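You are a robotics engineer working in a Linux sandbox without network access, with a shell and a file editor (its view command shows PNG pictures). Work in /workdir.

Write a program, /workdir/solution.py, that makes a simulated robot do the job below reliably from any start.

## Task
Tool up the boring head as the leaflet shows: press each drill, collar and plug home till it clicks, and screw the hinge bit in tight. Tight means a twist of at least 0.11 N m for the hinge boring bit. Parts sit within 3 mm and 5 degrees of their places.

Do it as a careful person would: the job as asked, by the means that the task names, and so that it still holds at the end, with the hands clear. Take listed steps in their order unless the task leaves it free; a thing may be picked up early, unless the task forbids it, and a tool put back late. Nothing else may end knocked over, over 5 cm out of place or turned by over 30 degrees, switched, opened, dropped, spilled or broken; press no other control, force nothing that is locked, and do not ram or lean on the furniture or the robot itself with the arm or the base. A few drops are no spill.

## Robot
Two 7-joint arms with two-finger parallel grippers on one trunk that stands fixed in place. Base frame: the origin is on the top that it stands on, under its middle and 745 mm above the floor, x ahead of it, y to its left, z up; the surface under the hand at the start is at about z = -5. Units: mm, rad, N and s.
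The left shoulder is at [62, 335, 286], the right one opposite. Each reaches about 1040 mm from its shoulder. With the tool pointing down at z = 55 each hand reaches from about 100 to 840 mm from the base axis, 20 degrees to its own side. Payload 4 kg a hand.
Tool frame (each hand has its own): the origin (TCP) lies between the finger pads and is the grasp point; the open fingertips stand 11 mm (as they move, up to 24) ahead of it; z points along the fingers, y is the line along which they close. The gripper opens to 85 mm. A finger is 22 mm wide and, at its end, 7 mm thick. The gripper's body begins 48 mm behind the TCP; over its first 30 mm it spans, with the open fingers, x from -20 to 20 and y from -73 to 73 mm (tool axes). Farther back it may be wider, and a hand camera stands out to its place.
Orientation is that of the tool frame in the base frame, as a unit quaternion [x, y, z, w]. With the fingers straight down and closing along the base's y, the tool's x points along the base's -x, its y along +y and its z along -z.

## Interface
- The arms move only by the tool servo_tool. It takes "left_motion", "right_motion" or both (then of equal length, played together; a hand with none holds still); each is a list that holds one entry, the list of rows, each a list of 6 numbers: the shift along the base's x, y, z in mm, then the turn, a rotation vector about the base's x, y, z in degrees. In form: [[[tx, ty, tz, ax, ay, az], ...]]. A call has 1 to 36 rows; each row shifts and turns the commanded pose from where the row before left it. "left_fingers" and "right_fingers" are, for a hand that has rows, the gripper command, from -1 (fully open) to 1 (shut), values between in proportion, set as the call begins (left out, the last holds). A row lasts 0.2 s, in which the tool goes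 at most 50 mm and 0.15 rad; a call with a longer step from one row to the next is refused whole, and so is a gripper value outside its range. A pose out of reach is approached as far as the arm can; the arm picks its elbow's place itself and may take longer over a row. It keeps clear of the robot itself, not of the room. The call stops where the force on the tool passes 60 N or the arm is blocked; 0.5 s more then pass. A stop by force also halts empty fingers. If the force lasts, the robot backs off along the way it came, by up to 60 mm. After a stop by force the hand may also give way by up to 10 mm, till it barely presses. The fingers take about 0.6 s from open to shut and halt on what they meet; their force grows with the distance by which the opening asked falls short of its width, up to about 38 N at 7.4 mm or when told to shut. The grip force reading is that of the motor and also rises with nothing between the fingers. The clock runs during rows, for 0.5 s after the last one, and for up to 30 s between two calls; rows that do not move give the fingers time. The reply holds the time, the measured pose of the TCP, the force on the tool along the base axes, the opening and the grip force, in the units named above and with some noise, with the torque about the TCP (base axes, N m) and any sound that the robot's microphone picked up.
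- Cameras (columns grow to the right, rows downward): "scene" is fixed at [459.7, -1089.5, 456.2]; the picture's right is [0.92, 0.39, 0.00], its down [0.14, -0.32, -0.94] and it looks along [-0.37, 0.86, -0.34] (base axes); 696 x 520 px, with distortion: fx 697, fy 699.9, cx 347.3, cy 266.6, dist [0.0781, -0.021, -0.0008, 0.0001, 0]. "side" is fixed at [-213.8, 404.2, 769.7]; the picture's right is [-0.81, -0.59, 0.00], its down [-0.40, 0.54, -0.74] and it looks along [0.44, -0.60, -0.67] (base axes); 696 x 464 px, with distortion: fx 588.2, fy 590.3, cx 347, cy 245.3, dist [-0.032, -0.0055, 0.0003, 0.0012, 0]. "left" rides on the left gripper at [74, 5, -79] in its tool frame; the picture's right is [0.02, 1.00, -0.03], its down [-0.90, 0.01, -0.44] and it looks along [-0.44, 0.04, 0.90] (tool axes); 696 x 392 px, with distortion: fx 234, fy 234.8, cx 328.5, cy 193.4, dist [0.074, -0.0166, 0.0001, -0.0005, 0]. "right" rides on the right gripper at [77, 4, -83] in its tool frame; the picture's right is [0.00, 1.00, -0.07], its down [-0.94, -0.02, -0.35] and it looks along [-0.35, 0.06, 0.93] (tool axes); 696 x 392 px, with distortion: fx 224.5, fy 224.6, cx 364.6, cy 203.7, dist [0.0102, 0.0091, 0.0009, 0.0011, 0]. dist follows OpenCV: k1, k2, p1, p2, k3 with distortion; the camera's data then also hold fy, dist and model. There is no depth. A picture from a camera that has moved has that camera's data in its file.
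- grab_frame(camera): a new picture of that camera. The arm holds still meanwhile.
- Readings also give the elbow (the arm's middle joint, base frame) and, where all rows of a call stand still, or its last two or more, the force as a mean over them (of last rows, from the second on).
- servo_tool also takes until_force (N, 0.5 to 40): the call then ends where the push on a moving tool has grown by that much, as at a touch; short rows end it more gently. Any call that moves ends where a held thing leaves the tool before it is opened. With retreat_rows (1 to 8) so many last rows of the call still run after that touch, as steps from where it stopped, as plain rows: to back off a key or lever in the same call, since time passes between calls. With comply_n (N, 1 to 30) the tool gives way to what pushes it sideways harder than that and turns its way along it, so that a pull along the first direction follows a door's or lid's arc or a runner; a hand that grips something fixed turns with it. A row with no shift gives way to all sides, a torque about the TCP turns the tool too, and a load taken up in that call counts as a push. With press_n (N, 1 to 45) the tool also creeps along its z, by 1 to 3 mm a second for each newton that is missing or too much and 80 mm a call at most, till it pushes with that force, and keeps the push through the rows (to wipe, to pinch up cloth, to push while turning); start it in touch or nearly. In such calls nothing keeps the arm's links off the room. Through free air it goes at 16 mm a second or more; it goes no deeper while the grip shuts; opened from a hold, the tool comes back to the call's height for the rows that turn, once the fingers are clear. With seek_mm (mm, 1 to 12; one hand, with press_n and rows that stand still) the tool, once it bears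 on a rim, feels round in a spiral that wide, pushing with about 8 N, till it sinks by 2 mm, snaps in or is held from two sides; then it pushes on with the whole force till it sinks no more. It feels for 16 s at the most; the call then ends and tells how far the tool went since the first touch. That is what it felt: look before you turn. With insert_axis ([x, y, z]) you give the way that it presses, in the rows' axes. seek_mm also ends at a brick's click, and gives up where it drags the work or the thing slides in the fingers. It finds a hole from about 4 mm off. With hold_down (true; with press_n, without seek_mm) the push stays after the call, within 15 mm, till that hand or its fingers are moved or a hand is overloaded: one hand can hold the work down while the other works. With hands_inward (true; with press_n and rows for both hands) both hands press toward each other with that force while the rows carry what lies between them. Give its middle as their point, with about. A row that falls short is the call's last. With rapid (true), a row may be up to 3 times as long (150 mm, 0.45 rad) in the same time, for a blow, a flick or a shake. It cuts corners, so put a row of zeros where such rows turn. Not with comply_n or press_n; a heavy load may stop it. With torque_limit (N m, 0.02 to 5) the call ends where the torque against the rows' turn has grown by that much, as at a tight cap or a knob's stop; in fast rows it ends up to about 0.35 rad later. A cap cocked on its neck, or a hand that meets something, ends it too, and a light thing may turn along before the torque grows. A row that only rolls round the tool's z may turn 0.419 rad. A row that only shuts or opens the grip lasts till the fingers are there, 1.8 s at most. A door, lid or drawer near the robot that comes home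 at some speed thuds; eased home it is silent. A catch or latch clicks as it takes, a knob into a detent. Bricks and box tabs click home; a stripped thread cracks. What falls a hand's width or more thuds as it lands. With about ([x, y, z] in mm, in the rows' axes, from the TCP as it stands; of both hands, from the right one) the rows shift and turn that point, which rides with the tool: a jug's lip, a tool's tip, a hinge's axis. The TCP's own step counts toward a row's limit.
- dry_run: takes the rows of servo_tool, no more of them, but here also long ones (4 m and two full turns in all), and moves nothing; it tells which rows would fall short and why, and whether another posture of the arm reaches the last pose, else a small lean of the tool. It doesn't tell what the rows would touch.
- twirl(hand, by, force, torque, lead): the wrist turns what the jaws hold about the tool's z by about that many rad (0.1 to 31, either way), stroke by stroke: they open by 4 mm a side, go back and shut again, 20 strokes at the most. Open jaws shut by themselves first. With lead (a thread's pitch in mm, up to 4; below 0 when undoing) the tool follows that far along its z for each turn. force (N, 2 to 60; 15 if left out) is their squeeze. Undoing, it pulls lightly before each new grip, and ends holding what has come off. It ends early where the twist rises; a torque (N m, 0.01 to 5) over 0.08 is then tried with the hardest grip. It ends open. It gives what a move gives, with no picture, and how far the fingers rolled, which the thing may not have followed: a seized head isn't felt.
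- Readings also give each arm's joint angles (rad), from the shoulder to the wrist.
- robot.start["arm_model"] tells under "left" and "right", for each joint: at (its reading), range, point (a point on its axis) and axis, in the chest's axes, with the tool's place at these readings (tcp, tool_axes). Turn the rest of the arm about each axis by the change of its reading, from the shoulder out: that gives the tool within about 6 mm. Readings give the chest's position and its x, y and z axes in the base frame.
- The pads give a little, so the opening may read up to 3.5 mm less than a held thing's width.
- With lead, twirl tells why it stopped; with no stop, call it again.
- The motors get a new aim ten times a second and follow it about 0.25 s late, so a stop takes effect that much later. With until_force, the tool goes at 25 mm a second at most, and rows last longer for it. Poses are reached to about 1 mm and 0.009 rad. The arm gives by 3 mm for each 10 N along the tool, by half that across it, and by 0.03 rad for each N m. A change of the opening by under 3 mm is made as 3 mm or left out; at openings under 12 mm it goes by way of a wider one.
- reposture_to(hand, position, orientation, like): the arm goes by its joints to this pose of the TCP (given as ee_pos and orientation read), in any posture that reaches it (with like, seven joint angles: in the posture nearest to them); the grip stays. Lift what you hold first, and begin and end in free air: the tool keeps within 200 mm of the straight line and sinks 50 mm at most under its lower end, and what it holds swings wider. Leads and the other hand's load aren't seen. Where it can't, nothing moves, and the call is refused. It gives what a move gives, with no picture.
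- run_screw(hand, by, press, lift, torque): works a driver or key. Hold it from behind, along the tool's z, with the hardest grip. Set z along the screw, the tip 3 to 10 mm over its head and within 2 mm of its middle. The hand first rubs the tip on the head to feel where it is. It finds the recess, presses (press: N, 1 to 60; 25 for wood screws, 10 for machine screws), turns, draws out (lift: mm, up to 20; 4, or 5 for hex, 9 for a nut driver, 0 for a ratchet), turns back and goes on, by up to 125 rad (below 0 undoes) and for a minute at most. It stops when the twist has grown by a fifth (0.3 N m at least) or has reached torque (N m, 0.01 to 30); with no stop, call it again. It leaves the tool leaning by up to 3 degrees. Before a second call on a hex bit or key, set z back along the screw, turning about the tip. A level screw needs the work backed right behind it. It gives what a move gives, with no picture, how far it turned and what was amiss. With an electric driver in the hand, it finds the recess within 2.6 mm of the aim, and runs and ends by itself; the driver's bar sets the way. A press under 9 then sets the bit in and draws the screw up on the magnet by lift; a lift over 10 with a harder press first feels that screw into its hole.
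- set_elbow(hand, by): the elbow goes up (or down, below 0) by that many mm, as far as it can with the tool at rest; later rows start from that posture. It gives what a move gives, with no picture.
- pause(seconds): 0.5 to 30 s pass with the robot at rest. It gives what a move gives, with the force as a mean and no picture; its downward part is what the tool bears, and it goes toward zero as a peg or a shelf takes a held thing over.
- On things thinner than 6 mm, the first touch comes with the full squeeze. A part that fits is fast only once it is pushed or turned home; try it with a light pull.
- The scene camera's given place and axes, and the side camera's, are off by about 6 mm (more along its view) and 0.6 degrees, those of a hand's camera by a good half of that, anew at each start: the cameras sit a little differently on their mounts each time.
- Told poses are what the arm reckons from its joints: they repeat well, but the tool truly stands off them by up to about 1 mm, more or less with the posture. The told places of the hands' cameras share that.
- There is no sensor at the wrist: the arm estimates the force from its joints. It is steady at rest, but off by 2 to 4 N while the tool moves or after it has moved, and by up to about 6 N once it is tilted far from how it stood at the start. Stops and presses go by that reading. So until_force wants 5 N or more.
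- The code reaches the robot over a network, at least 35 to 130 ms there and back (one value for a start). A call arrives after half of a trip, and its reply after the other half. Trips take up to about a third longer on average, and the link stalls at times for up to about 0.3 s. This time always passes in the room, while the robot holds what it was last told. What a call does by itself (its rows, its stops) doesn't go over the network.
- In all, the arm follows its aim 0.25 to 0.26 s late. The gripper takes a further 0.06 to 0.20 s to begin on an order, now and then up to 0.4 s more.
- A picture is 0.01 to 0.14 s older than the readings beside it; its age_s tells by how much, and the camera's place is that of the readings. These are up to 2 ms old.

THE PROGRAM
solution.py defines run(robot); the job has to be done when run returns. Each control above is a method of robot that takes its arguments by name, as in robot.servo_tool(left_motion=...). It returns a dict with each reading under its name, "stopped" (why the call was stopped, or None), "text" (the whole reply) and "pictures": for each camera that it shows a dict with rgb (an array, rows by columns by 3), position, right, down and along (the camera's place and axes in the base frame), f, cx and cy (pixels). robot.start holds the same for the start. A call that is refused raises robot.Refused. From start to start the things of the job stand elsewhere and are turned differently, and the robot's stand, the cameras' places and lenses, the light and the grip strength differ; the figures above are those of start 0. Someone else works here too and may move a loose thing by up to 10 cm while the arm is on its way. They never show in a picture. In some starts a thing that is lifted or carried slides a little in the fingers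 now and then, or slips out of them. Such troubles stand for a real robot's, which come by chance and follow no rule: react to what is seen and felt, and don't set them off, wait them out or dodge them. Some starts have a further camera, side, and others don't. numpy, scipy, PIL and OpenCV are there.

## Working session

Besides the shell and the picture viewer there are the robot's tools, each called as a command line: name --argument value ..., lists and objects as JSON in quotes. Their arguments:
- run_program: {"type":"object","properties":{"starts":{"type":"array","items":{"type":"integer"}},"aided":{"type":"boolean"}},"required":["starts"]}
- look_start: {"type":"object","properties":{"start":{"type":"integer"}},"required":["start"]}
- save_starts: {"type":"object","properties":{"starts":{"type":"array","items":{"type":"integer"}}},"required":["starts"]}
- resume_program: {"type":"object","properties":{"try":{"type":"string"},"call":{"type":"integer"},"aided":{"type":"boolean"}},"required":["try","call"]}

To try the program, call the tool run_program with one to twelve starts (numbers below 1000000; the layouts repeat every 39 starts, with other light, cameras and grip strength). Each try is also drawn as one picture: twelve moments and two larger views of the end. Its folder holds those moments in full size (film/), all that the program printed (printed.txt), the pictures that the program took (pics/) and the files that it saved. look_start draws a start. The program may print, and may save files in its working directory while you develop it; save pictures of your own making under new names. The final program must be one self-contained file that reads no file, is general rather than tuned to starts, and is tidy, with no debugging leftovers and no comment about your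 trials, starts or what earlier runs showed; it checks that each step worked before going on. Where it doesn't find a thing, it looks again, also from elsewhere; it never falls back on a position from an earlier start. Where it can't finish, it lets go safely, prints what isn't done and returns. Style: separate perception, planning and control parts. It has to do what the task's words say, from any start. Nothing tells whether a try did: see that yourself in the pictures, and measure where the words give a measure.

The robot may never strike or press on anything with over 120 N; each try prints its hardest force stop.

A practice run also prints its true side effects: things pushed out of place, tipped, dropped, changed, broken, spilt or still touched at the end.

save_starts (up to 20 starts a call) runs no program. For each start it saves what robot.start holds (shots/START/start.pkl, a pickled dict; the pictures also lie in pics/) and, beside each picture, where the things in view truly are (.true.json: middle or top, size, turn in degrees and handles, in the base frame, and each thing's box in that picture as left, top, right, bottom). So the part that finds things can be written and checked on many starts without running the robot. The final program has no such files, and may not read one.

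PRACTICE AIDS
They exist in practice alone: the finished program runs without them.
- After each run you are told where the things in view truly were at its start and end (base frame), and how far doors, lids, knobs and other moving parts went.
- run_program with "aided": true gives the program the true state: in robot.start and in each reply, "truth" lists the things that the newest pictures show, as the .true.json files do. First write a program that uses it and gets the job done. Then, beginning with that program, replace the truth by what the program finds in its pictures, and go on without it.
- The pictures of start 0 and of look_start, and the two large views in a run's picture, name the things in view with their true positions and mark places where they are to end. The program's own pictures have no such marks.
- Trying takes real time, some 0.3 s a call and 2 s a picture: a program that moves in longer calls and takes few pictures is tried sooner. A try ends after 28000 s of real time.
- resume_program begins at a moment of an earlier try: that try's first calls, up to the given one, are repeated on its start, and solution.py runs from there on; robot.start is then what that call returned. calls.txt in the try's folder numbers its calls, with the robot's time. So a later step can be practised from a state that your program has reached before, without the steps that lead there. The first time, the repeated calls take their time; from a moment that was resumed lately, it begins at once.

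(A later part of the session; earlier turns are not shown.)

```bash
cd /workdir; cat src/a_common.py src/b_percept.py
```

```text
"""Tools up a boring head: drills, blanking plugs, countersink collars and a hinge bit.

Units are mm, rad, N and s; everything is in the robot's base frame unless said otherwise.
The file has four parts: perception, planning, control, and the job that ties them together.
"""
from dataclasses import dataclass, replace
from functools import lru_cache
from itertools import islice, product

import cv2
import numpy as np
from scipy import ndimage
from scipy.optimize import least_squares
from scipy.spatial.transform import Rotation

UP = np.array([0.0, 0.0, 1.0])


class Setback(Exception):
    """A step did not work out; the job may look again and retry."""


def unit(v):
    v = np.asarray(v, float)
    return v / np.maximum(np.linalg.norm(v, axis=-1, keepdims=True), 1e-12)


def norm(v):
    return np.linalg.norm(v, axis=-1)


def turn(rotvec):
    return Rotation.from_rotvec(rotvec).as_matrix()


def rotvec_of(matrix):
    return Rotation.from_matrix(matrix).as_rotvec()


def heading(angle):
    return np.array([np.cos(angle), np.sin(angle), 0.0])


def angle_between(a, b):
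    return float(np.arccos(np.clip(unit(a) @ unit(b), -1.0, 1.0)))


def swing(a, b):
    """The shortest rotation that takes direction a to direction b."""
    return turn(unit(np.cross(a, b)) * angle_between(a, b))


def axes_about(z):
    """Some right-handed axes (as columns) whose third is z."""
    x = unit(np.cross([0.0, 1.0, 0.0] if abs(z[2]) > 0.7 else UP, z))
    return np.column_stack([x, np.cross(z, x), z])


@dataclass
class Pose:
    """A rigid frame: its origin p and its axes R (as columns)."""
    p: np.ndarray
    R: np.ndarray

    def world(self, local):
        return np.asarray(local, float) @ self.R.T + self.p

    def local(self, world):
        return (np.asarray(world, float) - self.p) @ self.R

    def shifted(self, by):
        return Pose(self.p + by, self.R)

    def turned(self, rotation, about):
        return Pose(about + rotation @ (self.p - about), rotation @ self.R)


@dataclass
class Solid:
    """A box, or a cylinder about its own z, given by its middle's pose and its half sizes."""
    pose: Pose
    half: np.ndarray
    round: bool = False

    @staticmethod
    def box(frame, low, high):
        low, high = np.asarray(low, float), np.asarray(high, float)
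        return Solid(Pose(frame.world((low + high) / 2), frame.R), (high - low) / 2)

    @staticmethod
    def rod(a, b, radius):
        a, b = np.asarray(a, float), np.asarray(b, float)
        half = np.array([radius, radius, norm(b - a) / 2])
        return Solid(Pose((a + b) / 2, axes_about(unit(b - a))), half, True)

    def entry(self, origin, rays):
        """At what multiple of each ray from the origin it enters the solid (inf if it misses)."""
        o, d = self.pose.local(origin), rays @ self.pose.R + 1e-12
        ends = np.stack([(-self.half - o) / d, (self.half - o) / d])
        near, far = ends.min(axis=0).max(axis=-1), ends.max(axis=0).min(axis=-1)
        if self.round:
            a, b = (d[..., :2] ** 2).sum(-1), d[..., :2] @ o[:2]
            root = np.sqrt(np.maximum(b * b - a * (o[:2] @ o[:2] - self.half[0] ** 2), 0))
            near, far = np.maximum(near, (-b - root) / a), np.minimum(far, (root - b) / a)
        return np.where((near < far) & (near > 0), near, np.inf)


BASE = Pose(np.zeros(3), np.eye(3))


# ======================================================================================
# Perception
# ======================================================================================

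class View:
    """A hand camera's picture. `mount` is the estimated error of that camera's seat on its hand
    (a shift in mm and a turn in mrad, in camera axes); all views of one camera share it."""

    def __init__(self, picture, hand, mount, tool, opening):
        self.hand, self.mount, self.tool, self.opening = hand, mount, tool, opening
        self.rgb = np.ascontiguousarray(picture["rgb"])
        axes = np.column_stack([picture["right"], picture["down"], picture["along"]])
        self.told = Pose(np.array(picture["position"], float), Rotation.from_matrix(axes).as_matrix())
        self.focal = np.array([picture["f"], picture.get("fy", picture["f"])], float)
        self.centre = np.array([picture["cx"], picture["cy"]], float)
        self.dist = np.array(picture.get("dist", np.zeros(5)), float)
        self.size = np.array(self.rgb.shape[1::-1])
        self._pose = None, None

    def mounted(self, mount):
        return Pose(self.told.world(mount[:3]), self.told.R @ turn(mount[3:] / 1000))

    @property
    def pose(self):
        if self._pose[0] != self.mount.tobytes():
            self._pose = self.mount.tobytes(), self.mounted(self.mount)
        return self._pose[1]

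    def _distort(self, xy):
        k1, k2, p1, p2, k3 = self.dist
        x, y = xy[..., 0], xy[..., 1]
        r2 = np.minimum(x * x + y * y, 4.0)
        gain = 1 + r2 * (k1 + r2 * (k2 + r2 * k3))
        return np.stack([x * gain + 2 * p1 * x * y + p2 * (r2 + 2 * x * x),
                         y * gain + 2 * p2 * x * y + p1 * (r2 + 2 * y * y)], axis=-1)

    def project(self, points, pose=None):
        c = (pose or self.pose).local(points)
        xy = np.clip(c[..., :2] / np.maximum(c[..., 2:], 1e-3), -5, 5)
        return self._distort(xy) * self.focal + self.centre

    def rays(self, pixels):
        """Unit directions of the lines of sight through pixels."""
        seen = (np.asarray(pixels, float) - self.centre) / self.focal
        xy = seen.copy()
        for _ in range(12):
            xy += 0.8 * (seen - self._distort(xy))
        return unit(np.concatenate([xy, np.ones_like(xy[..., :1])], axis=-1)) @ self.pose.R.T

    def on_level(self, pixels, z):
        rays = self.rays(pixels)
        return self.pose.p + rays * (z - self.pose.p[2]) / np.minimum(rays[..., 2:], -1e-3)

    def sample(self, points, image=None):
        """The picture's values (or those of an image made from it) at points in space."""
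        image = self.rgb.astype(np.float32) if image is None else image
        pixels = self.project(points).astype(np.float32)
        flat = pixels.reshape(-1, 2)
        padded = np.resize(flat, (len(flat) // 512 + 1, 512, 2))
        values = cv2.remap(image, padded, None, cv2.INTER_LINEAR, borderMode=cv2.BORDER_REPLICATE)
        values = values.reshape(-1, *image.shape[2:])[:len(flat)]
        return values.reshape(pixels.shape[:-1] + image.shape[2:])

    def own_fingers(self):
        tip, gap = fingertip_reach(self.opening), self.opening / 2
        solids = [Solid.box(self.tool, [-21, -75, -100], [21, 75, -47])]
        for side in (-1, 1):
            for x, inner, outer, back, front in ((11.5, -0.3, 8, 38, -0.5), (9, 7, 14, 38, 5),
                                                 (20, 0, 35, 75, 37), (20, -gap / 2, 35, 75, 52)):
                y = sorted([side * (gap + inner), side * (gap + outer)])
                solids.append(Solid.box(self.tool, [-x, y[0], tip - back], [x, y[1], tip - front]))
        return solids

    def sees(self, points, solids=(), border=3):
        """Which points are in the picture, and hidden neither by the fingers nor by solids."""
        pixels = self.project(points)
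        seen = ((pixels > border) & (pixels < self.size - 1 - border)).all(axis=-1)
        rays = (points - self.pose.p)[seen]
        free = np.ones(len(rays), bool)
        for solid in [*self.own_fingers(), *solids]:
            to_middle = solid.pose.p - self.pose.p
            near = norm(np.cross(rays, to_middle)) < norm(solid.half) * norm(rays)
            free[near] &= solid.entry(self.pose.p, rays[near]) >= 1
        seen[seen] = free
        return seen


def grid(xs, ys, z=0.0):
    x, y = np.meshgrid(xs, ys)
    return np.stack([x, y, np.full(x.shape, float(z))], axis=-1)


def peaks(score, least, apart):
    """Rows and columns of the local maxima of a map, best first."""
    found = np.argwhere((score >= ndimage.maximum_filter(score, apart)) & (score > least))
    return found[np.argsort(-score[tuple(found.T)])]


def fine_peak(score):
    """Column and row of a map's maximum, between the cells, and its value."""
    row, column = np.add(np.unravel_index(score[1:-1, 1:-1].argmax(), np.subtract(score.shape, 2)), 1)

    def offset(a, b, c):
        return float(np.clip((c - a) / max(4 * b - 2 * a - 2 * c, 1e-9), -1, 1))
    place = [column + offset(*score[row, column - 1:column + 2]),
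             row + offset(*score[row - 1:row + 2, column])]
    return np.array(place), float(score[row, column])


@dataclass
class Head:
    """The boring head. Its frame lies mid-row on the chucks' tops, with x toward the hinge
    spindle; `scale` is the size of the whole kit against the drawing."""
    frame: Pose
    scale: float

    SOCKETS = np.array([[32.0 * i - 154, 0, 0] for i in range(9)] + [[154.0, 0, 0]])
    HEIGHT = 92.0

    @staticmethod
    def from_vector(x):
        return Head(Pose(np.array(x[:3]), turn(UP * x[3])), float(x[4]))

    def vector(self):
        return np.array([*self.frame.p, self.yaw, self.scale])

    @property
    def yaw(self):
        return float(np.arctan2(self.frame.R[1, 0], self.frame.R[0, 0]))

    @property
    def sockets(self):
        return self.frame.world(self.SOCKETS * self.scale)

    @property
    def bench_z(self):
        return self.frame.p[2] - self.HEIGHT * self.scale

    def solids(self):
        s = self.scale
        solids = [Solid.box(self.frame, np.multiply([-199, -49, -92], s), np.multiply([199, 49, -86], s)),
                  Solid.box(self.frame, np.multiply([-177, -35, -86], s), np.multiply([177, 35, -24], s))]
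        for socket, radius in zip(self.sockets, [11] * 9 + [15]):
            solids.append(Solid.rod(socket - 24 * s * UP, socket, radius * s))
        return solids


def find_head(view, bench_z):
    """A rough head from one view: the row of ten dark holes in light rims. None if not seen."""
    step = 1.5
    level = bench_z + 0.96 * Head.HEIGHT
    reach = np.arange(-450, 450, step)
    points = grid(view.pose.p[0] + reach, view.pose.p[1] + reach, level)
    shade = np.log(view.sample(points).min(axis=-1) + 15)
    pits = cv2.GaussianBlur(shade, (0, 0), 5.0 / step) - cv2.GaussianBlur(shade, (0, 0), 2.6 / step)
    pits[~view.sees(points)] = -1
    cells = peaks(pits, 0.03, 9)[:120]
    a, b = (cells[i.ravel()] for i in np.indices((len(cells), len(cells))))
    keep = np.abs(norm(b - a) * step / 128 - 0.96) < 0.13
    a, b = a[keep], b[keep]
    best, row = 0.04, None
    for first in range(5 if len(a) else 0):
        share = (Head.SOCKETS[:, 0] - Head.SOCKETS[first, 0]) / 128
        share = np.concatenate([share, share[:9] + 0.07, share[:9] - 0.07])
        at = a[:, None] + share[:, None] * (b - a)[:, None]
        value = ndimage.map_coordinates(pits, at.transpose(2, 0, 1), order=1, cval=-1)
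        score = np.sort(value[:, :10], axis=1)[:, :5].mean(axis=1) - np.maximum(value[:, 10:], 0).mean(axis=1)
        if score.max() > best:
            best, row = score.max(), at[score.argmax(), :10]
    if row is None:
        return None
    first, last = points[0, 0] + np.column_stack([row[[0, -1], ::-1] * step, [0, 0]])
    along = last - first
    return Head.from_vector([*(first + last) / 2, np.arctan2(along[1], along[0]), norm(along) / 308])


def find_hole(view, guess, radius, search, least=0.7):
    """The middle of a dark round hole that lies level near `guess`, or None."""
    step = 0.25
    n, m = int(1.75 * radius / step), int(search / step)
    span = np.arange(-n - m, n + m + 1) * step
    shade = view.sample(guess + grid(span, span)).mean(axis=-1)
    distance = norm(grid(span[m:-m], span[m:-m]))
    pixel = norm(guess - view.pose.p) / view.focal[0]
    pattern = np.tanh((distance - radius) / pixel).astype(np.float32)
    mask = ((distance < 1.75 * radius) & (distance > radius - 4 * pixel)).astype(np.float32)
    score = cv2.matchTemplate(shade, pattern, cv2.TM_CCOEFF_NORMED, mask=mask)
    place, quality = fine_peak(np.nan_to_num(score, posinf=0, neginf=0))
    if quality < least or np.abs(place - m).max() > m - 1:
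        return None
    return guess + np.append((place - m) * step, 0)


def sight_sockets(view, head, search):
    """The numbers and pixels of the empty sockets that a view shows clearly."""
    sockets = head.sockets
    rims = sockets[:, None] + 11 * np.array([heading(a) for a in np.arange(6) * np.pi / 3])
    clear = view.sees(rims).all(axis=1) & (unit(view.pose.p - sockets)[:, 2] > 0.55)
    found = {i: find_hole(view, sockets[i], 5.4 * head.scale, search) for i in np.flatnonzero(clear)}
    numbers = [i for i, place in found.items() if place is not None]
    return np.array(numbers, int), view.project(np.reshape([found[i] for i in numbers], (-1, 3)))


def calibrate(views, head, mounts):
    """Fits the head and both cameras' seats to the sockets seen from many sides. Writes the
    seats into `mounts`; gives the head and the remaining error in pixels."""
    hands = list(mounts)
    error = np.inf
    for search in (14, 5, 3):
        sightings = [(view, *sight_sockets(view, head, search)) for view in views]
        sightings = [s for s in sightings if len(s[1]) >= 3]
        if not sightings:
            break

        def misses(x):
            sockets = Head.from_vector(x).sockets
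            seats = dict(zip(hands, x[5:17].reshape(2, 6)))
            return np.concatenate([
                (view.project(sockets[numbers] + sway, view.mounted(seats[view.hand])) - pixels).ravel()
                for (view, numbers, pixels), sway in zip(sightings, x[17:].reshape(-1, 3))])

        def residuals(x):
            return np.concatenate([misses(x) / 0.25, x[5:17] / np.tile([4, 4, 4, 8, 8, 8], 2), x[17:] / 0.3])

        start = np.concatenate([head.vector(), *mounts.values(), np.zeros(3 * len(sightings))])
        x = least_squares(residuals, start, loss="soft_l1", f_scale=2.0, x_scale="jac").x
        head, error = Head.from_vector(x), float(np.median(np.abs(misses(x))))
        for hand, seat in zip(hands, x[5:17].reshape(2, 6)):
            mounts[hand][:] = seat
    return head, error


@dataclass
class Leaflet:
    """The leaflet on its easel. Its frame lies mid-way along the lower edge, with x to the reader's
    right and y up the sheet; the sheet measures 400 by 285 times `scale`."""
    frame: Pose
    scale: float

    SLOPE = np.radians(60)
    DRAWINGS = ((-183, -73, 178, 206, 1.0), (-54, 54, 149, 175, 0.5), (73, 182, 154, 180, 0.5),
                (-54, 54, 44, 73, 1.0), (70, 186, 46, 75, 0.9), (-140, -119, 68, 88, 0.8),
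                (-190, -10, 260, 280, 0.5), (68, 186, 115, 129, 0.45))

    @staticmethod
    def at(x, bench_z):
        axes = turn(UP * x[2]) @ turn([Leaflet.SLOPE, 0, 0])
        return Leaflet(Pose(np.array([x[0], x[1], bench_z + 6]), axes), float(x[3]))

    def solids(self):
        w, h = 200 * self.scale + 4, 285 * self.scale + 4
        foot = Pose(self.frame.p, self.frame.R @ turn([-self.SLOPE, 0, 0]))
        return [Solid.box(self.frame, [-w, -8, -12], [w, h, 4]),
                Solid.box(foot, [-w, 0.3 * h, -8], [w, 0.66 * h, 0.5 * h])]


def find_leaflet(views, head):
    """Fits the sheet, with its dark drawings, to the views. None if it is not there."""
    pattern = np.full((405, 520), 0.45, np.float32)
    pattern[60:345, 60:460] = 1
    for left, right, low, high, dark in Leaflet.DRAWINGS:
        pattern[60 + low:60 + high, 260 + left:260 + right] = 1 - dark
    shades, masks = [], []
    for view in views:
        pixels = grid(np.arange(0, view.size[0], 4), np.arange(0, view.size[1], 4))[..., :2]
        mask = view.sees(view.pose.p + 200 * view.rays(pixels)).astype(np.float32)
        masks.append(cv2.erode(cv2.resize(mask, tuple(view.size)), np.ones((13, 13))))
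        shades.append(np.log(view.rgb.min(axis=-1).astype(np.float32) + 25))

    def scorer(blur, step):
        spots = grid(np.arange(-230, 231, step), np.arange(-30, 280, step)).reshape(-1, 3)
        expected = cv2.GaussianBlur(pattern, (0, 0), blur)[60 + spots[:, 1].astype(int), 260 + spots[:, 0].astype(int)]
        images = [np.dstack([cv2.GaussianBlur(s * m, (0, 0), blur * 0.6)
                             / (cv2.GaussianBlur(m, (0, 0), blur * 0.6) + 1e-4), m]) for s, m in zip(shades, masks)]

        def score(xs):
            points = np.array([Leaflet.at(x, head.bench_z).frame.world(spots * x[3]) for x in xs])
            total = weights = 0
            for view, image in zip(views, images):
                value, weight = np.moveaxis(view.sample(points, image), -1, 0)
                share = weight.mean(axis=1)
                weight = weight / (weight.sum(axis=1, keepdims=True) + 1e-6)
                a, b = (v - (weight * v).sum(axis=1, keepdims=True) for v in (value, expected))
                spread = np.sqrt((weight * a * a).sum(axis=1) * (weight * b * b).sum(axis=1) + 1e-5)
                total, weights = total + share * (weight * a * b).sum(axis=1) / spread, weights + share
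            return total / (weights + 0.1)
        return score

    xs = np.array([[*head.frame.world([u, v, 0])[:2], head.yaw + yaw, 1.07] for u in range(-240, 241, 20)
                   for v in range(60, 300, 14) for yaw in np.radians(range(-28, 29, 7))])
    rng = np.random.default_rng(0)
    for blur, step, keep in ((12, 14, 40), (7, 9, 12), (4, 7, 6), (2, 6, 4)):
        score = scorer(blur, step)
        for _ in range(5):
            values = np.concatenate([score(part) for part in np.array_split(xs, len(xs) // 200 + 1)])
            best = xs[np.argsort(-values)[:keep]]
            tries = np.repeat(best, 120 // keep, axis=0)
            xs = np.vstack([best, tries + rng.normal(size=tries.shape) * blur * [0.6, 0.6, 0.004, 0.003]])
    return Leaflet.at(xs[0], head.bench_z) if values.max() > 0.5 else None
```

```bash
cd /workdir; cat src/c_parts.py
```

```text
class Shape:
    """A turned part as sections (from z, to z, radius, radius, material) along its axis;
    z = 0 is the face that it sits on once it is fitted."""
    ANGLES = np.radians(np.arange(0, 181, 5))

    def __init__(self, sections, scale):
        self.sections = np.array([s[:4] for s in sections], float) * scale
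        self.materials = [s[4] for s in sections]
        self.bore = 4.4 * scale if self.materials[0] == "brass" else 0.0
        self.foot, self.top = self.sections[0, 0], self.sections[-1, 1]
        self.middle = (self.foot + self.top) / 2
        self.corners = np.column_stack([self.sections[:, :2].ravel(), self.sections[:, 2:].ravel()])
        self.radius = self.corners[:, 1].max()
        self._trace_edges()

    def radius_at(self, z):
        return np.interp(z, *self.corners.T, 0, 0)

    def lying(self):
        """The slope of the axis and the height of the middle when the part lies on a flat top."""
        zs = np.linspace(self.foot, self.top, 200)
        balance = np.average(zs, weights=self.radius_at(zs) ** 2)
        slopes = np.radians(np.arange(-25, 26))[:, None]
        z, r = self.corners.T
        slope = slopes[(r * np.cos(slopes) - (z - balance) * np.sin(slopes)).max(axis=1).argmin(), 0]
        return slope, (r * np.cos(slope) - (z - self.middle) * np.sin(slope)).max()

    def _trace_edges(self):
        """Points and tangents of all edges, and how much each shows from each angle to the axis."""
        points, tangents = [], []
        for z0, z1, r0, r1 in self.sections:
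            count = int((z1 - z0) / 2.5) + 1
            for share in (np.arange(count) + 0.5) / count:
                points += [[side * (r0 + share * (r1 - r0)), 0, z0 + share * (z1 - z0)] for side in (-1, 1)]
                tangents += [np.array([side * (r1 - r0), 0, z1 - z0]) / count for side in (-1, 1)]
        rings = [(z, self.radius_at([z - 0.01, z + 0.01]).max()) for z in np.unique(self.sections[:, :2])]
        for z, r in rings + [(self.foot, self.bore)] * bool(self.bore):
            count = 2 * int(r) + 2
            for angle in (np.arange(count) + 0.5) * 2 * np.pi / count:
                points.append(r * heading(angle) + z * UP)
                tangents.append(heading(angle + np.pi / 2) * 2 * np.pi * r / count)
        points, tangents = np.array(points), np.array(tangents)
        codes = np.array([self.materials.index(m) + 1 for m in self.materials])
        depths = np.arange(self.top - self.foot, self.foot - self.top, -0.5)
        weights = []
        for angle in self.ANGLES:
            toward = np.array([0, np.sin(angle), np.cos(angle)])
            across = np.cross(tangents, toward)
            probes = (points + [[[-0.5]], [[0.5]]] * unit(across))[:, :, None] + depths[:, None] * toward
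            inside = np.hypot(probes[..., 0], probes[..., 1]) < self.radius_at(probes[..., 2])
            first, hit = inside.argmax(axis=2), inside.any(axis=2)
            x, y, z = np.moveaxis(np.take_along_axis(probes, first[..., None, None], axis=2)[:, :, 0], -1, 0)
            seen = hit * (np.hypot(x, y) >= self.bore) * codes[np.searchsorted(self.sections[:-1, 1], z)]
            hidden = (hit & (depths[first] > 1.0)).all(axis=0)
            weights.append(norm(across) * ~hidden * np.where(seen[0] != seen[1], 1.0, 0.3))
        self.points, self.tangents, self.weights = (np.float32(a) for a in (points, unit(tangents), weights))


def drill_sections(flute, colour):
    return [(-18, 0, 5, 5, "steel"), (0, 4, 7.5, 7.5, "steel"), (4, 16, 8, 8, colour),
            (16, 20, 7.5, 7.5, "steel"), (20, 62, flute, flute, colour)]


SECTIONS = {
    "thick black drill": drill_sections(4.0, "black"), "thin black drill": drill_sections(2.5, "black"),
    "thick orange drill": drill_sections(4.0, "orange"), "thin orange drill": drill_sections(2.5, "orange"),
    "plug": [(-11.5, 0, 5, 5, "blue"), (0, 14.5, 10, 10, "blue")],
    "collar": [(0, 11.5, 10, 10, "brass"), (11.5, 19, 10, 4.8, "brass")],
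    "hinge bit": [(-9, 0, 4.6, 4.6, "steel"), (0, 25, 9, 9, "steel"), (25, 39.5, 17.3, 17.3, "black")]}
WARMTH = {"blue": (-9, -0.3), "black": (-0.6, 0.75), "steel": (-0.7, 1.1), "brass": (0.7, 9), "orange": (0.75, 9)}


@dataclass(eq=False)
class Part:
    """A part with the place of its seating face and the direction of its axis."""
    name: str
    shape: Shape
    p: np.ndarray
    axis: np.ndarray
    score: float = 0.0

    @property
    def centre(self):
        return self.at(self.shape.middle)

    def at(self, z):
        return self.p + z * self.axis

    def vector(self):
        return np.concatenate([self.centre, self.axis])

    @property
    def upright(self):
        return self.axis[2] > 0.97

    def in_frame(self, frame):
        return replace(self, p=frame.local(self.p), axis=self.axis @ frame.R)

    def carried_by(self, frame):
        return replace(self, p=frame.world(self.p), axis=frame.R @ self.axis)

    def solids(self):
        return [Solid.rod(self.at(z0), self.at(z1), max(r0, r1)) for z0, z1, r0, r1 in self.shape.sections]


def tones(rgb):
    """Log brightness, red against blue, and green against both."""
    mix = np.float32([[1 / 3, 1.2, -0.9], [1 / 3, 0, 1.8], [1 / 3, -1.2, -0.9]])
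    return np.log(np.float32(rgb) + 10) @ mix


class Patch:
    """The piece of a view around one place, as a field of edges. Each edge is stored by twice
    its angle, so that it does not matter which of its sides is the darker one."""

    def __init__(self, view, centre, half, solids):
        self.eye = Pose(view.pose.p, axes_about(unit(centre - view.pose.p)))
        distance = norm(centre - view.pose.p)
        self.step = 0.6 * distance / view.focal[0]
        self.zoom, self.n = distance / self.step, 2 * int(half / self.step / 2)
        span = np.arange(-self.n, self.n + 1) * self.step
        points = self.eye.world(grid(span, span, distance))
        self.tones = cv2.GaussianBlur(tones(view.sample(points)), (0, 0), 1.1)
        clear = view.sees(points[::2, ::2], border=2).astype(np.float32)
        self.clear = cv2.erode(cv2.resize(clear, points.shape[:2]), np.ones((5, 5)))
        self.solids = [s for s in solids if (s.entry(self.eye.p, points[::8, ::8] - self.eye.p) < 1 + 25 / distance).any()]
        depth = np.full(clear.shape, 9.0)
        for solid in self.solids:
            depth = np.minimum(depth, solid.entry(self.eye.p, points[::2, ::2] - self.eye.p))
        self.depth = cv2.erode(cv2.resize(np.float32(depth * distance), points.shape[:2]), np.ones((3, 3)))
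        gy, gx = np.gradient(self.tones, axis=(0, 1))
        energy = (gx * gx + gy * gy).sum(axis=-1)
        floor = 5 * np.median(energy) + 1e-4
        strength = self.clear / (0.5 * energy + cv2.GaussianBlur(energy, (0, 0), 3.0) + floor)
        self.edges = np.dstack([(gy * gy - gx * gx).sum(axis=-1), -2 * (gx * gy).sum(axis=-1)]) * strength[..., None]
        self.spread(0)

    def spread(self, blur):
        edges = cv2.GaussianBlur(self.edges, (0, 0), blur / self.step) if blur else self.edges
        self.field = np.float32(np.dstack([edges, self.clear, self.depth]))

    def read(self, image, local):
        pixels = np.float32(local[..., :2] * (self.zoom / local[..., 2:]) + self.n)
        return cv2.remap(image, pixels, None, cv2.INTER_LINEAR)

    def support(self, local, tangents):
        """How well edges run along the tangents at the points (in eye axes), and which are in sight."""
        a, b, clear, depth = np.moveaxis(self.read(self.field, local), -1, 0)
        x, y = tangents[..., 0], tangents[..., 1]
        front = local[..., 2] < depth + 2
        return front * (a * (x * x - y * y) + 2 * b * x * y) / (x * x + y * y + 1e-6), front * clear

    def frames(self, shape, xs):
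        """The origins and axes, in eye axes, of a shape at poses xs, each with its y toward the eye."""
        centre, axis = self.eye.local(xs[:, :3]), xs[:, 3:] @ self.eye.R
        side = unit(np.cross(axis, centre) + 1e-9)
        axes = np.stack([side, np.cross(axis, side), axis], axis=1)
        angle = np.arccos(np.clip(-(axis * unit(centre)).sum(axis=1), -1, 1))
        return np.float32(centre - shape.middle * axis)[:, None], np.float32(axes), angle

    def outline(self, shape, xs):
        """The supported and the visible length of a shape's edges at poses xs (middle and axis)."""
        origin, axes, angle = self.frames(shape, xs)
        weights = shape.weights[np.rint(angle / shape.ANGLES[1]).astype(int)]
        value, seen = self.support(origin + shape.points @ axes, shape.tangents @ axes)
        return (weights * value).sum(axis=1), (weights * seen).sum(axis=1)


def climb(patches, score, xs, freedom, blurs, tidy=lambda xs: xs):
    """A random search for the best-scoring vector, on ever sharper edges."""
    rng = np.random.default_rng(0)
    for blur in blurs:
        for patch in patches:
            patch.spread(blur)
        keep = 3 + int(6 * blur)
        for size in np.array([1.0, 0.7, 0.5, 0.35] + [0.2, 0.12, 0.08] * (blur == 0)) * (0.6 + blur):
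            best = xs[np.argsort(-score(xs))[:keep]]
            tries = np.repeat(best, 90 // len(best), axis=0)
            xs = np.vstack([best, tidy(tries + rng.normal(size=tries.shape) * freedom * size)])
    values = score(xs)
    return xs[values.argmax()], float(values.max())


FREE, LEVEL, UPRIGHT = np.ones(6), np.array([1, 1, 0, 1, 1, 0]), np.array([1, 1, 0, 0, 0, 0])


def outline_score(patches, shape, xs):
    found, seen = np.sum([patch.outline(shape, xs) for patch in patches], axis=0)
    return found / (seen + 15.0 * len(patches))


def fit_part(patches, name, shape, seeds, freedom, blurs=(2.2, 1.0, 0)):
    """The pose near the seeds at which a part's outline lies best on the edges."""
    def tidy(xs):
        axes = unit(xs[:, 3:]) if freedom[5] else np.hstack([unit(xs[:, 3:5]) * np.sqrt(1 - xs[:, 5:] ** 2), xs[:, 5:]])
        return np.hstack([xs[:, :3], axes])

    lever = np.repeat([1, 2 / (shape.top - shape.foot)], 3)
    x, score = climb(patches, lambda xs: outline_score(patches, shape, xs), np.reshape(seeds, (-1, 6)),
                     freedom * lever, blurs, tidy)
    return Part(name, shape, x[:3] - shape.middle * x[3:], x[3:], score)


def patches_at(views, centre, half, solids, most=5):
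    """Patches from the views that show a place best and from different sides."""
    probes = centre + 8 * np.array([heading(a) for a in np.arange(5) * 1.257])
    merits = np.array([view.sees(probes, solids, 8).mean() ** 2 * view.focal[0] / norm(view.pose.p - centre) for view in views])
    sides = unit([view.pose.p - centre for view in views])
    patches = []
    while len(patches) < most and merits.max() > 0.15:
        best = merits.argmax()
        patches.append(Patch(views[best], centre, half, solids))
        merits *= np.clip(0.5 + norm(sides - sides[best]), 0, 1)
        merits[best] = 0
    return patches


def colours_agree(patches, part):
    """Whether the main material of a part has the colour that it should have, and is darker than its
    surroundings if it is black."""
    shape = part.shape
    main = np.argmax(shape.sections[:, 2] * 100 + shape.sections[:, 1] - shape.sections[:, 0])
    z0, z1, radius, _ = shape.sections[main]
    spots = np.float32([radius * heading(a) + z * UP for a in np.radians(range(45, 136, 15))
                        for z in np.linspace(z0, z1, 5)[1:-1]])
    warmth, contrast = [], []
    for patch in patches:
        origin, axes, _ = patch.frames(shape, part.vector()[None])
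        tone = np.median(patch.read(patch.tones, origin + spots @ axes)[0], axis=0)
        warmth.append(tone[1])
        contrast.append(tone[0] - np.percentile(patch.tones[..., 0], 70))
    low, high = WARMTH[shape.materials[main]]
    part.note = np.median(warmth), np.median(contrast)
    return low < np.median(warmth) < high and (shape.materials[main] != "black" or np.median(contrast) < -0.05)


def surface_below(points, solids):
    """The places on top of the solids that lie under points, and the numbers of those solids."""
    points = np.array(points, float)
    level, number = np.full(points.shape[:-1], -999.0), np.zeros(points.shape[:-1], int)
    for i, solid in enumerate(solids):
        if abs(solid.pose.R[2, 2]) > 0.999:
            local = np.abs(solid.pose.local(points)[..., :2])
            over = norm(local) < solid.half[0] if solid.round else (local < solid.half[:2]).all(axis=-1)
            over &= solid.pose.p[2] + solid.half[2] > level
            level, number = np.where(over, solid.pose.p[2] + solid.half[2], level), np.where(over, i, number)
    points[..., 2] = level
    return points, number


def find_in_hole(patches, name, shape, hole, _):
    return fit_part(patches, name, shape, [*(hole + shape.middle * UP), *UP], 0.5 * UPRIGHT, (0,))


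def find_resting(patches, name, shape, spot, solids):
    """The likeliest way in which this part lies, stands or leans near a spot."""
    length = shape.top - shape.foot
    reach = 4.5 * int(2 + length / 16)
    span = np.arange(-reach, reach + 1, 4.5)
    places = surface_below(spot + grid(span, span).reshape(-1, 3), solids)[0]
    slope, height = shape.lying()

    def seeds(heights, slopes, count):
        return [[*(place + h * UP), *(np.cos(s) * heading(a) + np.sin(s) * UP)] for place in places
                for h, s in zip(heights, slopes) for a in np.arange(count) * 2 * np.pi / count]

    def rests(part):
        rims = part.p + shape.points @ axes_about(part.axis).T
        gaps = np.sort(rims[:, 2] - surface_below(rims, solids)[0][:, 2])
        return gaps[3] > -2.0 and gaps[0] < 3.0

    fits = [fit_part(patches, name, shape, seeds([height], [slope], 12 + int(length / 3)), LEVEL)]
    for way, end in ((1, shape.foot), (-1, shape.top)):
        if shape.radius_at(end + 0.01 * way) > 7:
            fits.append(fit_part(patches, name, shape, seeds([length / 2], [way * np.pi / 2], 1), UPRIGHT))
    best = max(fits, key=lambda f: f.score - (not rests(f)))
    leaning = [best.vector()] + (seeds([height + 3, height + 8], [slope - 0.3, slope - 0.6], 24) if length > 30 else [])
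    free = fit_part(patches, name, shape, leaning, FREE)
    if free.score > best.score + 0.025 and angle_between(free.axis, best.axis) > 0.07 and rests(free):
        return free
    best.score *= rests(best)
    return best


def find_again(view, part, solids):
    """Where exactly a close view shows a known part; None if it is no longer there."""
    patches = [Patch(view, part.centre, 22 + part.shape.top - part.shape.middle, solids)]
    seeds = part.vector() + np.pad(grid(range(-6, 7, 3), range(-6, 7, 3)).reshape(-1, 3), ((0, 0), (0, 3)))
    found = fit_part(patches, part.name, part.shape, seeds, UPRIGHT if abs(part.axis[2]) > 0.97 else LEVEL)
    dbg('again', part.name, round(found.score, 2), found.centre - part.centre, np.degrees(angle_between(found.axis, part.axis)).round(1))
    return found if found.score > 0.27 and colours_agree(patches, found) else None


def find_in_hand(view, held):
    """Where a part (in the tool frame) has slid to between the pads; None if it is not seen."""
    patch = Patch(view, view.tool.world(held.centre), 25 + held.shape.top - held.shape.middle, [])
    sight = unit((held.p - view.tool.local(view.pose.p)) * [1, 0, 1])
    ways = np.array([np.cross([0, 1, 0], sight), sight, [0, 1, 0]])
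    pads = np.array([0.0, 0.0, 18.0])

    def slid(xs):
        turns = turn(xs[:, 3:] * [0, 0.05, 0])
        return pads + turns @ (held.centre - pads) + xs[:, :3] @ ways, turns @ held.axis

    def score(xs):
        centre, axis = slid(xs)
        fit = outline_score([patch], held.shape, np.hstack([view.tool.world(centre), axis @ view.tool.R.T]))
        return fit - np.abs(xs) @ [0.002, 0.01, 0.01, 0.015]

    seeds = [[a, b, 0, c] for a in range(-12, 13, 2) for b in (-6, 0, 6) for c in range(-6, 7, 2)]
    x, quality = climb([patch], score, np.array(seeds, float), np.array([1, 1, 0.4, 0.7]), (1.5, 0.6, 0))
    dbg('in hand', held.name, round(quality, 2), x)
    (centre,), (axis,) = slid(x[None])
    return replace(held, p=centre - held.shape.middle * axis, axis=axis) if quality > 0.2 else None


def identify(patches, shapes, fit):
    """The part that fits best and has the right colour, or None."""
    fits = [fit(name, shape) for name, shape in shapes.items()]
    fits = [part for part in fits if part.score > 0.3 and colours_agree(patches, part)]
    return max(fits, key=lambda part: part.score, default=None)


def odd_spots(views, area, solids, parts):
    """The places in an area (a grid of 2.5 mm) where the tops of the furniture look unlike
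    their surroundings from all sides, the oddest first."""
    points, numbers = surface_below(area, solids)
    inner = (ndimage.minimum_filter(numbers, 3) == ndimage.maximum_filter(numbers, 3)) & (points[..., 2] < 100)
    total, weights = np.zeros((2, *numbers.shape), np.float32)
    for view in views:
        rays = view.pose.p - points
        merit = view.focal[0] * rays[..., 2] ** 2 / norm(rays) ** 3
        seen = inner & (merit > 0.12) & (rays[..., 2] > 0)
        seen[seen] = view.sees(points[seen] + UP, solids + parts, 6)
        seen = ndimage.binary_erosion(seen | ~inner) & inner
        tone = tones(view.sample(points, cv2.GaussianBlur(view.rgb, (0, 0), 1.0)))
        for number, box in enumerate(ndimage.find_objects((numbers + 1) * seen)):
            if box:
                mine = seen[box] & (numbers[box] == number)
                usual = np.median(tone[box][mine], axis=0)
                for _ in range(2):
                    trust = np.float32(mine / (0.05 + norm(tone[box] - usual) ** 2))[..., None]
                    sums = cv2.blur(cv2.blur(np.dstack([tone[box] * trust, trust]), (19, 19)), (19, 19))
                    usual = sums[..., :3] / (sums[..., 3:] + 1e-6)
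                total[box] += mine * merit[box] * np.minimum(norm((tone[box] - usual) * [0.5, 1, 1]), 0.6)
                weights[box] += mine * merit[box]
    oddness = cv2.GaussianBlur(total, (0, 0), 2.0) / (cv2.GaussianBlur(weights, (0, 0), 2.0) + 0.1)
    odd_spots.last = oddness, weights
    return points[tuple(peaks(oddness, 0.15, 9).T)]


@dataclass
class Tray:
    """One of the two blocks that the tools come in; its frame lies mid-way on its top."""
    frame: Pose
    scale: float

    @property
    def solid(self):
        return Solid.box(self.frame, np.multiply([-85, -60, -26], self.scale), np.multiply([85, 60, 0], self.scale))

    @property
    def places(self):
        """Where it may have holes."""
        return self.frame.world(grid([-55, 0, 55], [-32, 32]).reshape(-1, 3) * self.scale)


def find_tray(views, head, side):
    """Fits the tray beyond one end of the head (side -1 or 1) by the edges of its top; None if not seen."""
    guess = head.frame.world([325 * side, 0, (26 - Head.HEIGHT) * head.scale])
    patches = patches_at(views, guess, 150, head.solids(), 6)
    rim = [([x, y, 0], [1, 0, 0]) for x in range(-80, 81, 8) for y in (-60, 60)]
    rim += [([x, y, 0], [0, 1, 0]) for x in (-85, 85) for y in range(-56, 57, 8)]
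    points, tangents = np.moveaxis(np.array(rim) * head.scale, 1, 0)

    def score(xs):
        axes = turn(-xs[:, 3:] * UP)
        found, seen = np.sum([p.support(p.eye.local(xs[:, None, :3] + points @ axes), tangents @ axes @ p.eye.R)
                              for p in patches], axis=(0, 3))
        return found / (seen + 20)

    if not patches:
        return None
    seeds = [[*(guess + shift), head.yaw] for shift in grid(range(-30, 31, 3), range(-30, 31, 3)).reshape(-1, 3)]
    x, quality = climb(patches, score, np.array(seeds), np.array([1, 1, 0, 0.01]), (2.0, 0.8, 0))
    return Tray(Pose(x[:3], turn(UP * x[3])), head.scale) if quality > 0.3 else None
```

```bash
cd /workdir; cat src/d_kin.py src/e_plan.py
```

```text
# ======================================================================================
# Planning
# ======================================================================================

def fingertip_reach(opening):
    """How far the fingertips stand ahead of the TCP at this opening."""
    link = 57.15
    return 24.3 - link + np.sqrt(link ** 2 - (opening / 2 - 5.5) ** 2)


def zyz_angles(R):
    """Both sets of z-y-z Euler angles of a stack of rotations."""
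    first = np.stack([np.arctan2(R[:, 1, 2], R[:, 0, 2]), np.arccos(np.clip(R[:, 2, 2], -1, 1)),
                      np.arctan2(R[:, 2, 1], -R[:, 2, 0])], axis=1)
    return first, first * [1, -1, 1] + [np.pi, 0, np.pi]


class ArmModel:
    """Forward and inverse kinematics of one arm, for stacks of postures."""
    LIMIT_MARGIN = 0.05

    def __init__(self, start, hand):
        told = start["arm_model"][hand]
        chest = Pose(np.array(start["chest position"]), np.array(start["chest axes"]).T)
        self.low, self.high = np.array(told["range"]).T
        self.points = chest.world(told["point"])
        self.axes = unit(np.array(told["axis"]) @ chest.R.T)
        tool_axes = Rotation.from_matrix(chest.R @ np.array(told["tool_axes"]).T).as_matrix()
        self.tool = Pose(chest.world(told["tcp"]), tool_axes)
        p, R, points, axes = self.chain(-np.array([told["at"]]))
        self.tool, self.points, self.axes = Pose(p[0], R[0]), points[0], axes[0]
        self.signs = np.sign(self.axes.sum(axis=1))
        self.shoulder = np.append(self.points[0, :2], self.points[1, 2])
        self.upper, self.fore, self.hand = np.diff([*self.points[1::2, 2], self.tool.p[2]])

    def chain(self, q):
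        """TCP places, tool axes, joint points and joint axes for postures q (n by 7)."""
        R = np.tile(np.eye(3), (len(q), 1, 1))
        t = np.zeros((len(q), 3))
        points, axes = [], []
        for point, axis, angle in zip(self.points, self.axes, q.T):
            points.append(R @ point + t)
            axes.append(R @ axis)
            R = R @ turn(angle[:, None] * axis)
            t = points[-1] - R @ point
        return R @ self.tool.p + t, R @ self.tool.R, np.stack(points, 1), np.stack(axes, 1)

    def pose(self, q):
        p, R, _, _ = self.chain(q[None])
        return Pose(p[0], R[0])

    def slack(self, q):
        """The distance of each posture from its nearest joint limit."""
        return np.minimum(q - self.low, self.high - q).min(axis=-1)

    def converge(self, q, goal, rounds=6):
        """Brings postures to a pose by least motion; tells which got there within the limits."""
        for _ in range(rounds + 1):
            p, R, points, axes = self.chain(q)
            error = np.hstack([(goal.p - p) / 300, rotvec_of(goal.R @ R.transpose(0, 2, 1))])
            if np.abs(error).max() < 2e-4:
                break
            J = np.concatenate([np.cross(axes, p[:, None] - points) / 300, axes], axis=2)
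            gram = J.transpose(0, 2, 1) @ J + 1e-4 * np.eye(6)
            q = q + np.clip((J @ np.linalg.solve(gram, error[..., None]))[..., 0], -0.3, 0.3)
        return q, (norm(error) < 2e-3) & (self.slack(q) > self.LIMIT_MARGIN)

    def _to_wrist(self, goal):
        """The line from the shoulder to the wrist, and the cosine of the elbow's bend."""
        line = goal.p - self.hand * goal.R[:, 2] - self.shoulder
        return line, (line @ line - self.upper ** 2 - self.fore ** 2) / (2 * self.upper * self.fore)

    def in_range(self, goal):
        return np.cos(self.high[3]) - 0.02 < self._to_wrist(goal)[1] < np.cos(0.3)

    def postures(self, goal):
        """Postures that reach a pose, spread over the elbow's circle and both flips."""
        if not self.in_range(goal):
            return np.zeros((0, 7))
        line, bend = self._to_wrist(goal)
        span, along = norm(line), unit(line)
        foot = (span ** 2 + self.upper ** 2 - self.fore ** 2) / (2 * span)
        side = unit(np.cross(UP, along))
        swivel = np.radians(np.arange(-90, 91, 15))[:, None]
        outward = np.cos(swivel) * np.cross(along, side) + np.sin(swivel) * side
        elbow = foot * along + np.sqrt(self.upper ** 2 - foot ** 2) * outward
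        hinge = unit(np.cross(elbow, line - elbow))
        upper = np.stack([np.cross(hinge, unit(elbow)), hinge, unit(elbow)], axis=2)
        fore = upper @ turn([0, np.arccos(bend), 0])
        wrist = fore.transpose(0, 2, 1) @ goal.R @ self.tool.R.T
        middle = np.full((len(elbow), 1), np.arccos(bend))
        q = np.vstack([np.hstack([a, middle, b])
                       for a in zyz_angles(upper) for b in zyz_angles(wrist)])
        q = (q * self.signs + np.pi) % (2 * np.pi) - np.pi
        q = q[self.slack(q) > 0]
        if not len(q):
            return q
        q, good = self.converge(q, goal)
        return q[good]


def robot_solids():
    """The robot's mast and the columns of both arms."""
    solids = [Solid.rod([0, 0, -20], [0, 0, 50], 51), Solid.rod([0, 0, 50], [0, 0, 90], 44),
              Solid.box(BASE, [-110, -28, 84], [73, 28, 114]), Solid.rod([-72, 0, 84], [-72, 0, 128], 42),
              Solid.rod([0, 0, 105], [-240, 0, 1030], 19), Solid.rod([-230, 0, 900], [-230, 0, 1150], 130)]
    for y in (330, -330):
        solids += [Solid.box(BASE, [5, y - 55, -20], [115, y + 55, 5]), Solid.rod([60, y, 0], [60, y, 330], 50)]
    return solids


def room_solids(head):
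    """The bench that the head is bolted to, the wall behind it, and what stands at its ends."""
    top = -Head.HEIGHT * head.scale
    return [Solid.box(head.frame, low, high) for low, high in (
        ([-1200, -900, top - 200], [1200, 900, top]), ([-1200, 470, -300], [1200, 900, 1500]),
        ([-1200, -900, -300], [-785, 900, 1500]), ([760, -900, -300], [1200, 900, 1500]))]


@lru_cache
def hand_spheres(opening):
    """The hand as groups of spheres (x, y, z, radius) in the tool frame, with more room allowed
    for the farther they lie from the fingertips."""
    tip, gap = fingertip_reach(opening), opening / 2
    groups = []
    for side in (-1, 1):
        finger = [[x, gap + 3.5, tip - 3.5 - 5 * k, 3.5] for x in (-7.5, -2.5, 2.5, 7.5) for k in range(7)]
        finger += [[x, gap + y, tip, 0] for x in (-11, 0, 11) for y in (0, 7)]
        finger += [[x, gap + 9, tip - 10 - 6 * k, 4.2] for x in (-4, 4) for k in range(5)]
        links = [[x, gap + y, tip - 47, 11] for x in (-8, 8) for y in (10, 25)]
        for share in (0.25, 0.5, 0.75, 1.0):
            for (y0, z0), (y1, z1) in (((gap + 8, tip - 47), (13, -78)), ((gap + 25, tip - 47), (60, -66 - gap / 2))):
                links += [[x, y0 + share * (y1 - y0), z0 + share * (z1 - z0), 9] for x in (-12, 0, 12)]
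        groups += [np.array(finger) * [1, side, 1, 1], np.array(links) * [1, side, 1, 1]]
    palm = [[x, y, -57, 10] for x in (-11, 0, 11) for y in (-20, -10, 0, 10, 20)]
    palm += [[0, y, -80, 24] for y in (-24, 0, 24)]
    body = [[*(26 * heading(a))[:2], -107, 17] for a in np.arange(10) * np.pi / 5]
    body += [[0, 0, z, 45] for z in range(-130, -270, -26)]
    body += [[-46, y, z, 17] for y in (-10, 10) for z in (-95, -112)]
    body += [[58, y, -149, 24] for y in (-32, -11, 11, 32)]
    camera = [[83, y, -95, 23] for y in (-7, 7)] + [[52, 0, -112, 14]]
    return groups + [np.array(g, float) for g in (palm, body, camera)]


class Obstacles:
    """Solids, stacked for quick distance queries."""
    FAR = 30.0

    def __init__(self, solids):
        self.p = np.array([s.pose.p for s in solids])
        self.R = np.array([s.pose.R for s in solids])
        self.half = np.array([s.half for s in solids])
        self.round = np.array([s.round for s in solids])

    def _distance(self, points, which):
        """Signed distances of points (n by k by 3) from the n solids numbered in `which`."""
        local = np.abs((points - self.p[which, None]) @ self.R[which])
        is_round = self.round[which]
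        local[is_round, :, 0] = np.hypot(local[is_round, :, 0], local[is_round, :, 1])
        local[is_round, :, 1] = 0
        out = local - self.half[which, None]
        return norm(np.maximum(out, 0)) + np.minimum(out.max(axis=-1), 0)

    def distances(self, points):
        """Signed distances (solids by points)."""
        return self._distance(points[None], np.arange(len(self.p)))

    def clearance(self, p, R, groups):
        """The room around sphere groups that ride on each of the tool poses p, R."""
        room = np.full(len(p), self.FAR)
        for group in groups:
            middle = group[:, :3].mean(axis=0)
            bound = (norm(group[:, :3] - middle) + group[:, 3]).max()
            solid, pose = np.nonzero(self.distances(p + R @ middle) < bound + room)
            centres = p[pose, None] + group[:, :3] @ R[pose].transpose(0, 2, 1)
            np.minimum.at(room, pose, (self._distance(centres, solid) - group[:, 3]).min(axis=1))
        return room


def arm_solids(model, q):
    """An arm at rest, as an obstacle for the other one."""
    p, R, points, _ = model.chain(q[None])
    chain = [model.shoulder, points[0, 3], points[0, 5], p[0]]
    return [Solid.rod(a - 50 * unit(b - a), b + 40 * unit(b - a), radius)
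            for a, b, radius in zip(chain, chain[1:], (57, 60, 95))]


class Space:
    """Where one arm can go among the solids, with these groups of spheres for its hand and load.
    The low solids concern the hand alone."""
    TRAVEL_ROOM = 14.0

    def __init__(self, model, solids, low_solids, groups):
        self.model, self.groups = model, groups
        self.obstacles = Obstacles(solids + low_solids)
        self.large = Obstacles(solids)
        self.beyond_shoulder = Obstacles([s for s in solids if norm((s.pose.p - model.shoulder)[:2]) > 5])

    def hand_room(self, poses):
        return self.obstacles.clearance(np.array([t.p for t in poses]), np.array([t.R for t in poses]), self.groups)

    def arm_room(self, q):
        p, R, points, _ = self.model.chain(q)
        shoulder, elbow, wrist = self.model.shoulder, points[:, 3], points[:, 5]
        room = np.full(len(q), Obstacles.FAR)
        for obstacles, a, b, radii in ((self.beyond_shoulder, shoulder, elbow, [66, 60, 56, 56, 56, 60, 66, 72]),
                                       (self.large, elbow, wrist, [66, 58, 50, 48, 50, 58, 62])):
            shares = np.arange(1, len(radii) + 1)[:, None, None] / len(radii)
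            distance = obstacles.distances((a + shares * (b - a)).reshape(-1, 3)).min(axis=0)
            room = np.minimum(room, (distance.reshape(len(radii), -1).T - radii).min(axis=1))
        upper = elbow - shoulder
        for *centre, radius in ([0, 0, -10, 55], [0, 0, -90, 70], [75, 0, -115, 45], [0, 0, -180, 45]):
            offset = p + R @ centre - shoulder
            share = np.clip((offset * upper).sum(axis=1) / norm(upper) ** 2, 0, 1)
            room = np.minimum(room, norm(offset - share[:, None] * upper) - radius - np.where(share < 0.2, 75, 55))
        return room

    def room(self, q):
        p, R, _, _ = self.model.chain(q)
        return np.minimum(self.arm_room(q), self.obstacles.clearance(p, R, self.groups))

    def effort(self, q, near):
        """How little a posture is liked: far from `near`, close to a limit, or with a low elbow."""
        _, _, points, _ = self.model.chain(q)
        return (norm((q - near) * [1, 1, 1, 1, 0.6, 0.6, 0.4]) + 4 * np.maximum(0.3 - self.model.slack(q), 0)
                + 3 * np.maximum(0.6 - q[:, 3], 0) + 2 * np.maximum(0.35 - np.abs(q[:, 5]), 0)
                + np.maximum(550 - points[:, 3, 2], 0) / 200)

    def posture_for(self, poses, near):
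        """The best posture at the first pose from which the arm can follow all the others,
        and its effort; (None, inf) if there is none."""
        first = q = self.model.postures(poses[0])
        effort = np.zeros(len(q))
        for pose in poses:
            if not len(q):
                break
            moved, good = self.model.converge(q, pose)
            good &= (self.arm_room(moved) > 4) & (np.abs(moved - q).max(axis=1) < 0.7)
            effort = np.maximum(effort, self.effort(moved, near))
            first, q, effort = first[good], moved[good], effort[good]
        return (first[effort.argmin()], effort.min()) if len(q) else (None, np.inf)

    def path(self, start, goal):
        """Postures that lead from start to goal along clear straight lines in joint space."""
        ends = np.array([start, goal])
        end_room = np.minimum(self.room(ends), self.TRAVEL_ROOM) - 1.5

        def clear(a, b):
            q = np.linspace(a, b, int(norm(b - a) / 0.025) + 2)
            needed = np.minimum((end_room + 40 * norm(q[:, None] - ends)).min(axis=1), self.TRAVEL_ROOM)
            return all((self.room(q[k::5]) > needed[k::5]).all() for k in range(min(5, len(q))))

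        if clear(start, goal):
            return [goal]
        for height in (200, 260, 330, 400):
            route = [start]
            for q in ends:
                pose = self.model.pose(q)
                raised, good = self.model.converge(q[None], pose.shifted(UP * max(height - pose.p[2], 0)), 10)
                route += list(raised[good])
            route.append(goal)
            if all(clear(a, b) for a, b in zip(route, route[1:])):
                return self._shortened(route, clear)
        return self._shortened(self._explore(start, goal, clear), clear)

    def _explore(self, start, goal, clear):
        """Grows random trees from both ends until they meet."""
        rng = np.random.default_rng(0)
        trees = [[start]], [[goal]]
        for attempt in range(500):
            aim = start + rng.random() * (goal - start) + rng.normal(size=7) * (0.25 + attempt / 400)
            aim = np.clip(aim, self.model.low + 0.1, self.model.high - 0.1)
            if self.room(aim[None])[0] < self.TRAVEL_ROOM:
                continue
            joined = []
            for tree in trees:
                for route in sorted(tree, key=lambda r: norm(r[-1] - aim))[:2]:
                    if clear(route[-1], aim):
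                        tree.append(route + [aim])
                        joined.append(route)
                        break
            if len(joined) == 2:
                return joined[0] + [aim] + joined[1][::-1]
        raise Setback("no clear way for the arm")

    @staticmethod
    def _shortened(route, clear):
        short, i = [], 0
        while i < len(route) - 1:
            i = next(j for j in range(len(route) - 1, i, -1) if j == i + 1 or clear(route[i], route[j]))
            short.append(route[i])
        return short


def pointing_down(yaw, pitch=0.0, roll=0.0):
    """Tool axes with the fingers down and the camera behind them as seen along `yaw`;
    a pitch swings the fingers forward, a roll sideways."""
    return turn(UP * yaw) @ np.diag([-1.0, 1.0, -1.0]) @ turn([roll, 0, 0]) @ turn([0, -pitch, 0])


SIGHT = unit([-0.27, 0, 1])


def sighting_pose(camera, target, axes, distance):
    """The tool pose that has a target in the free part of the picture, at this distance."""
    return Pose(target - axes @ (camera + distance * SIGHT), axes)
```

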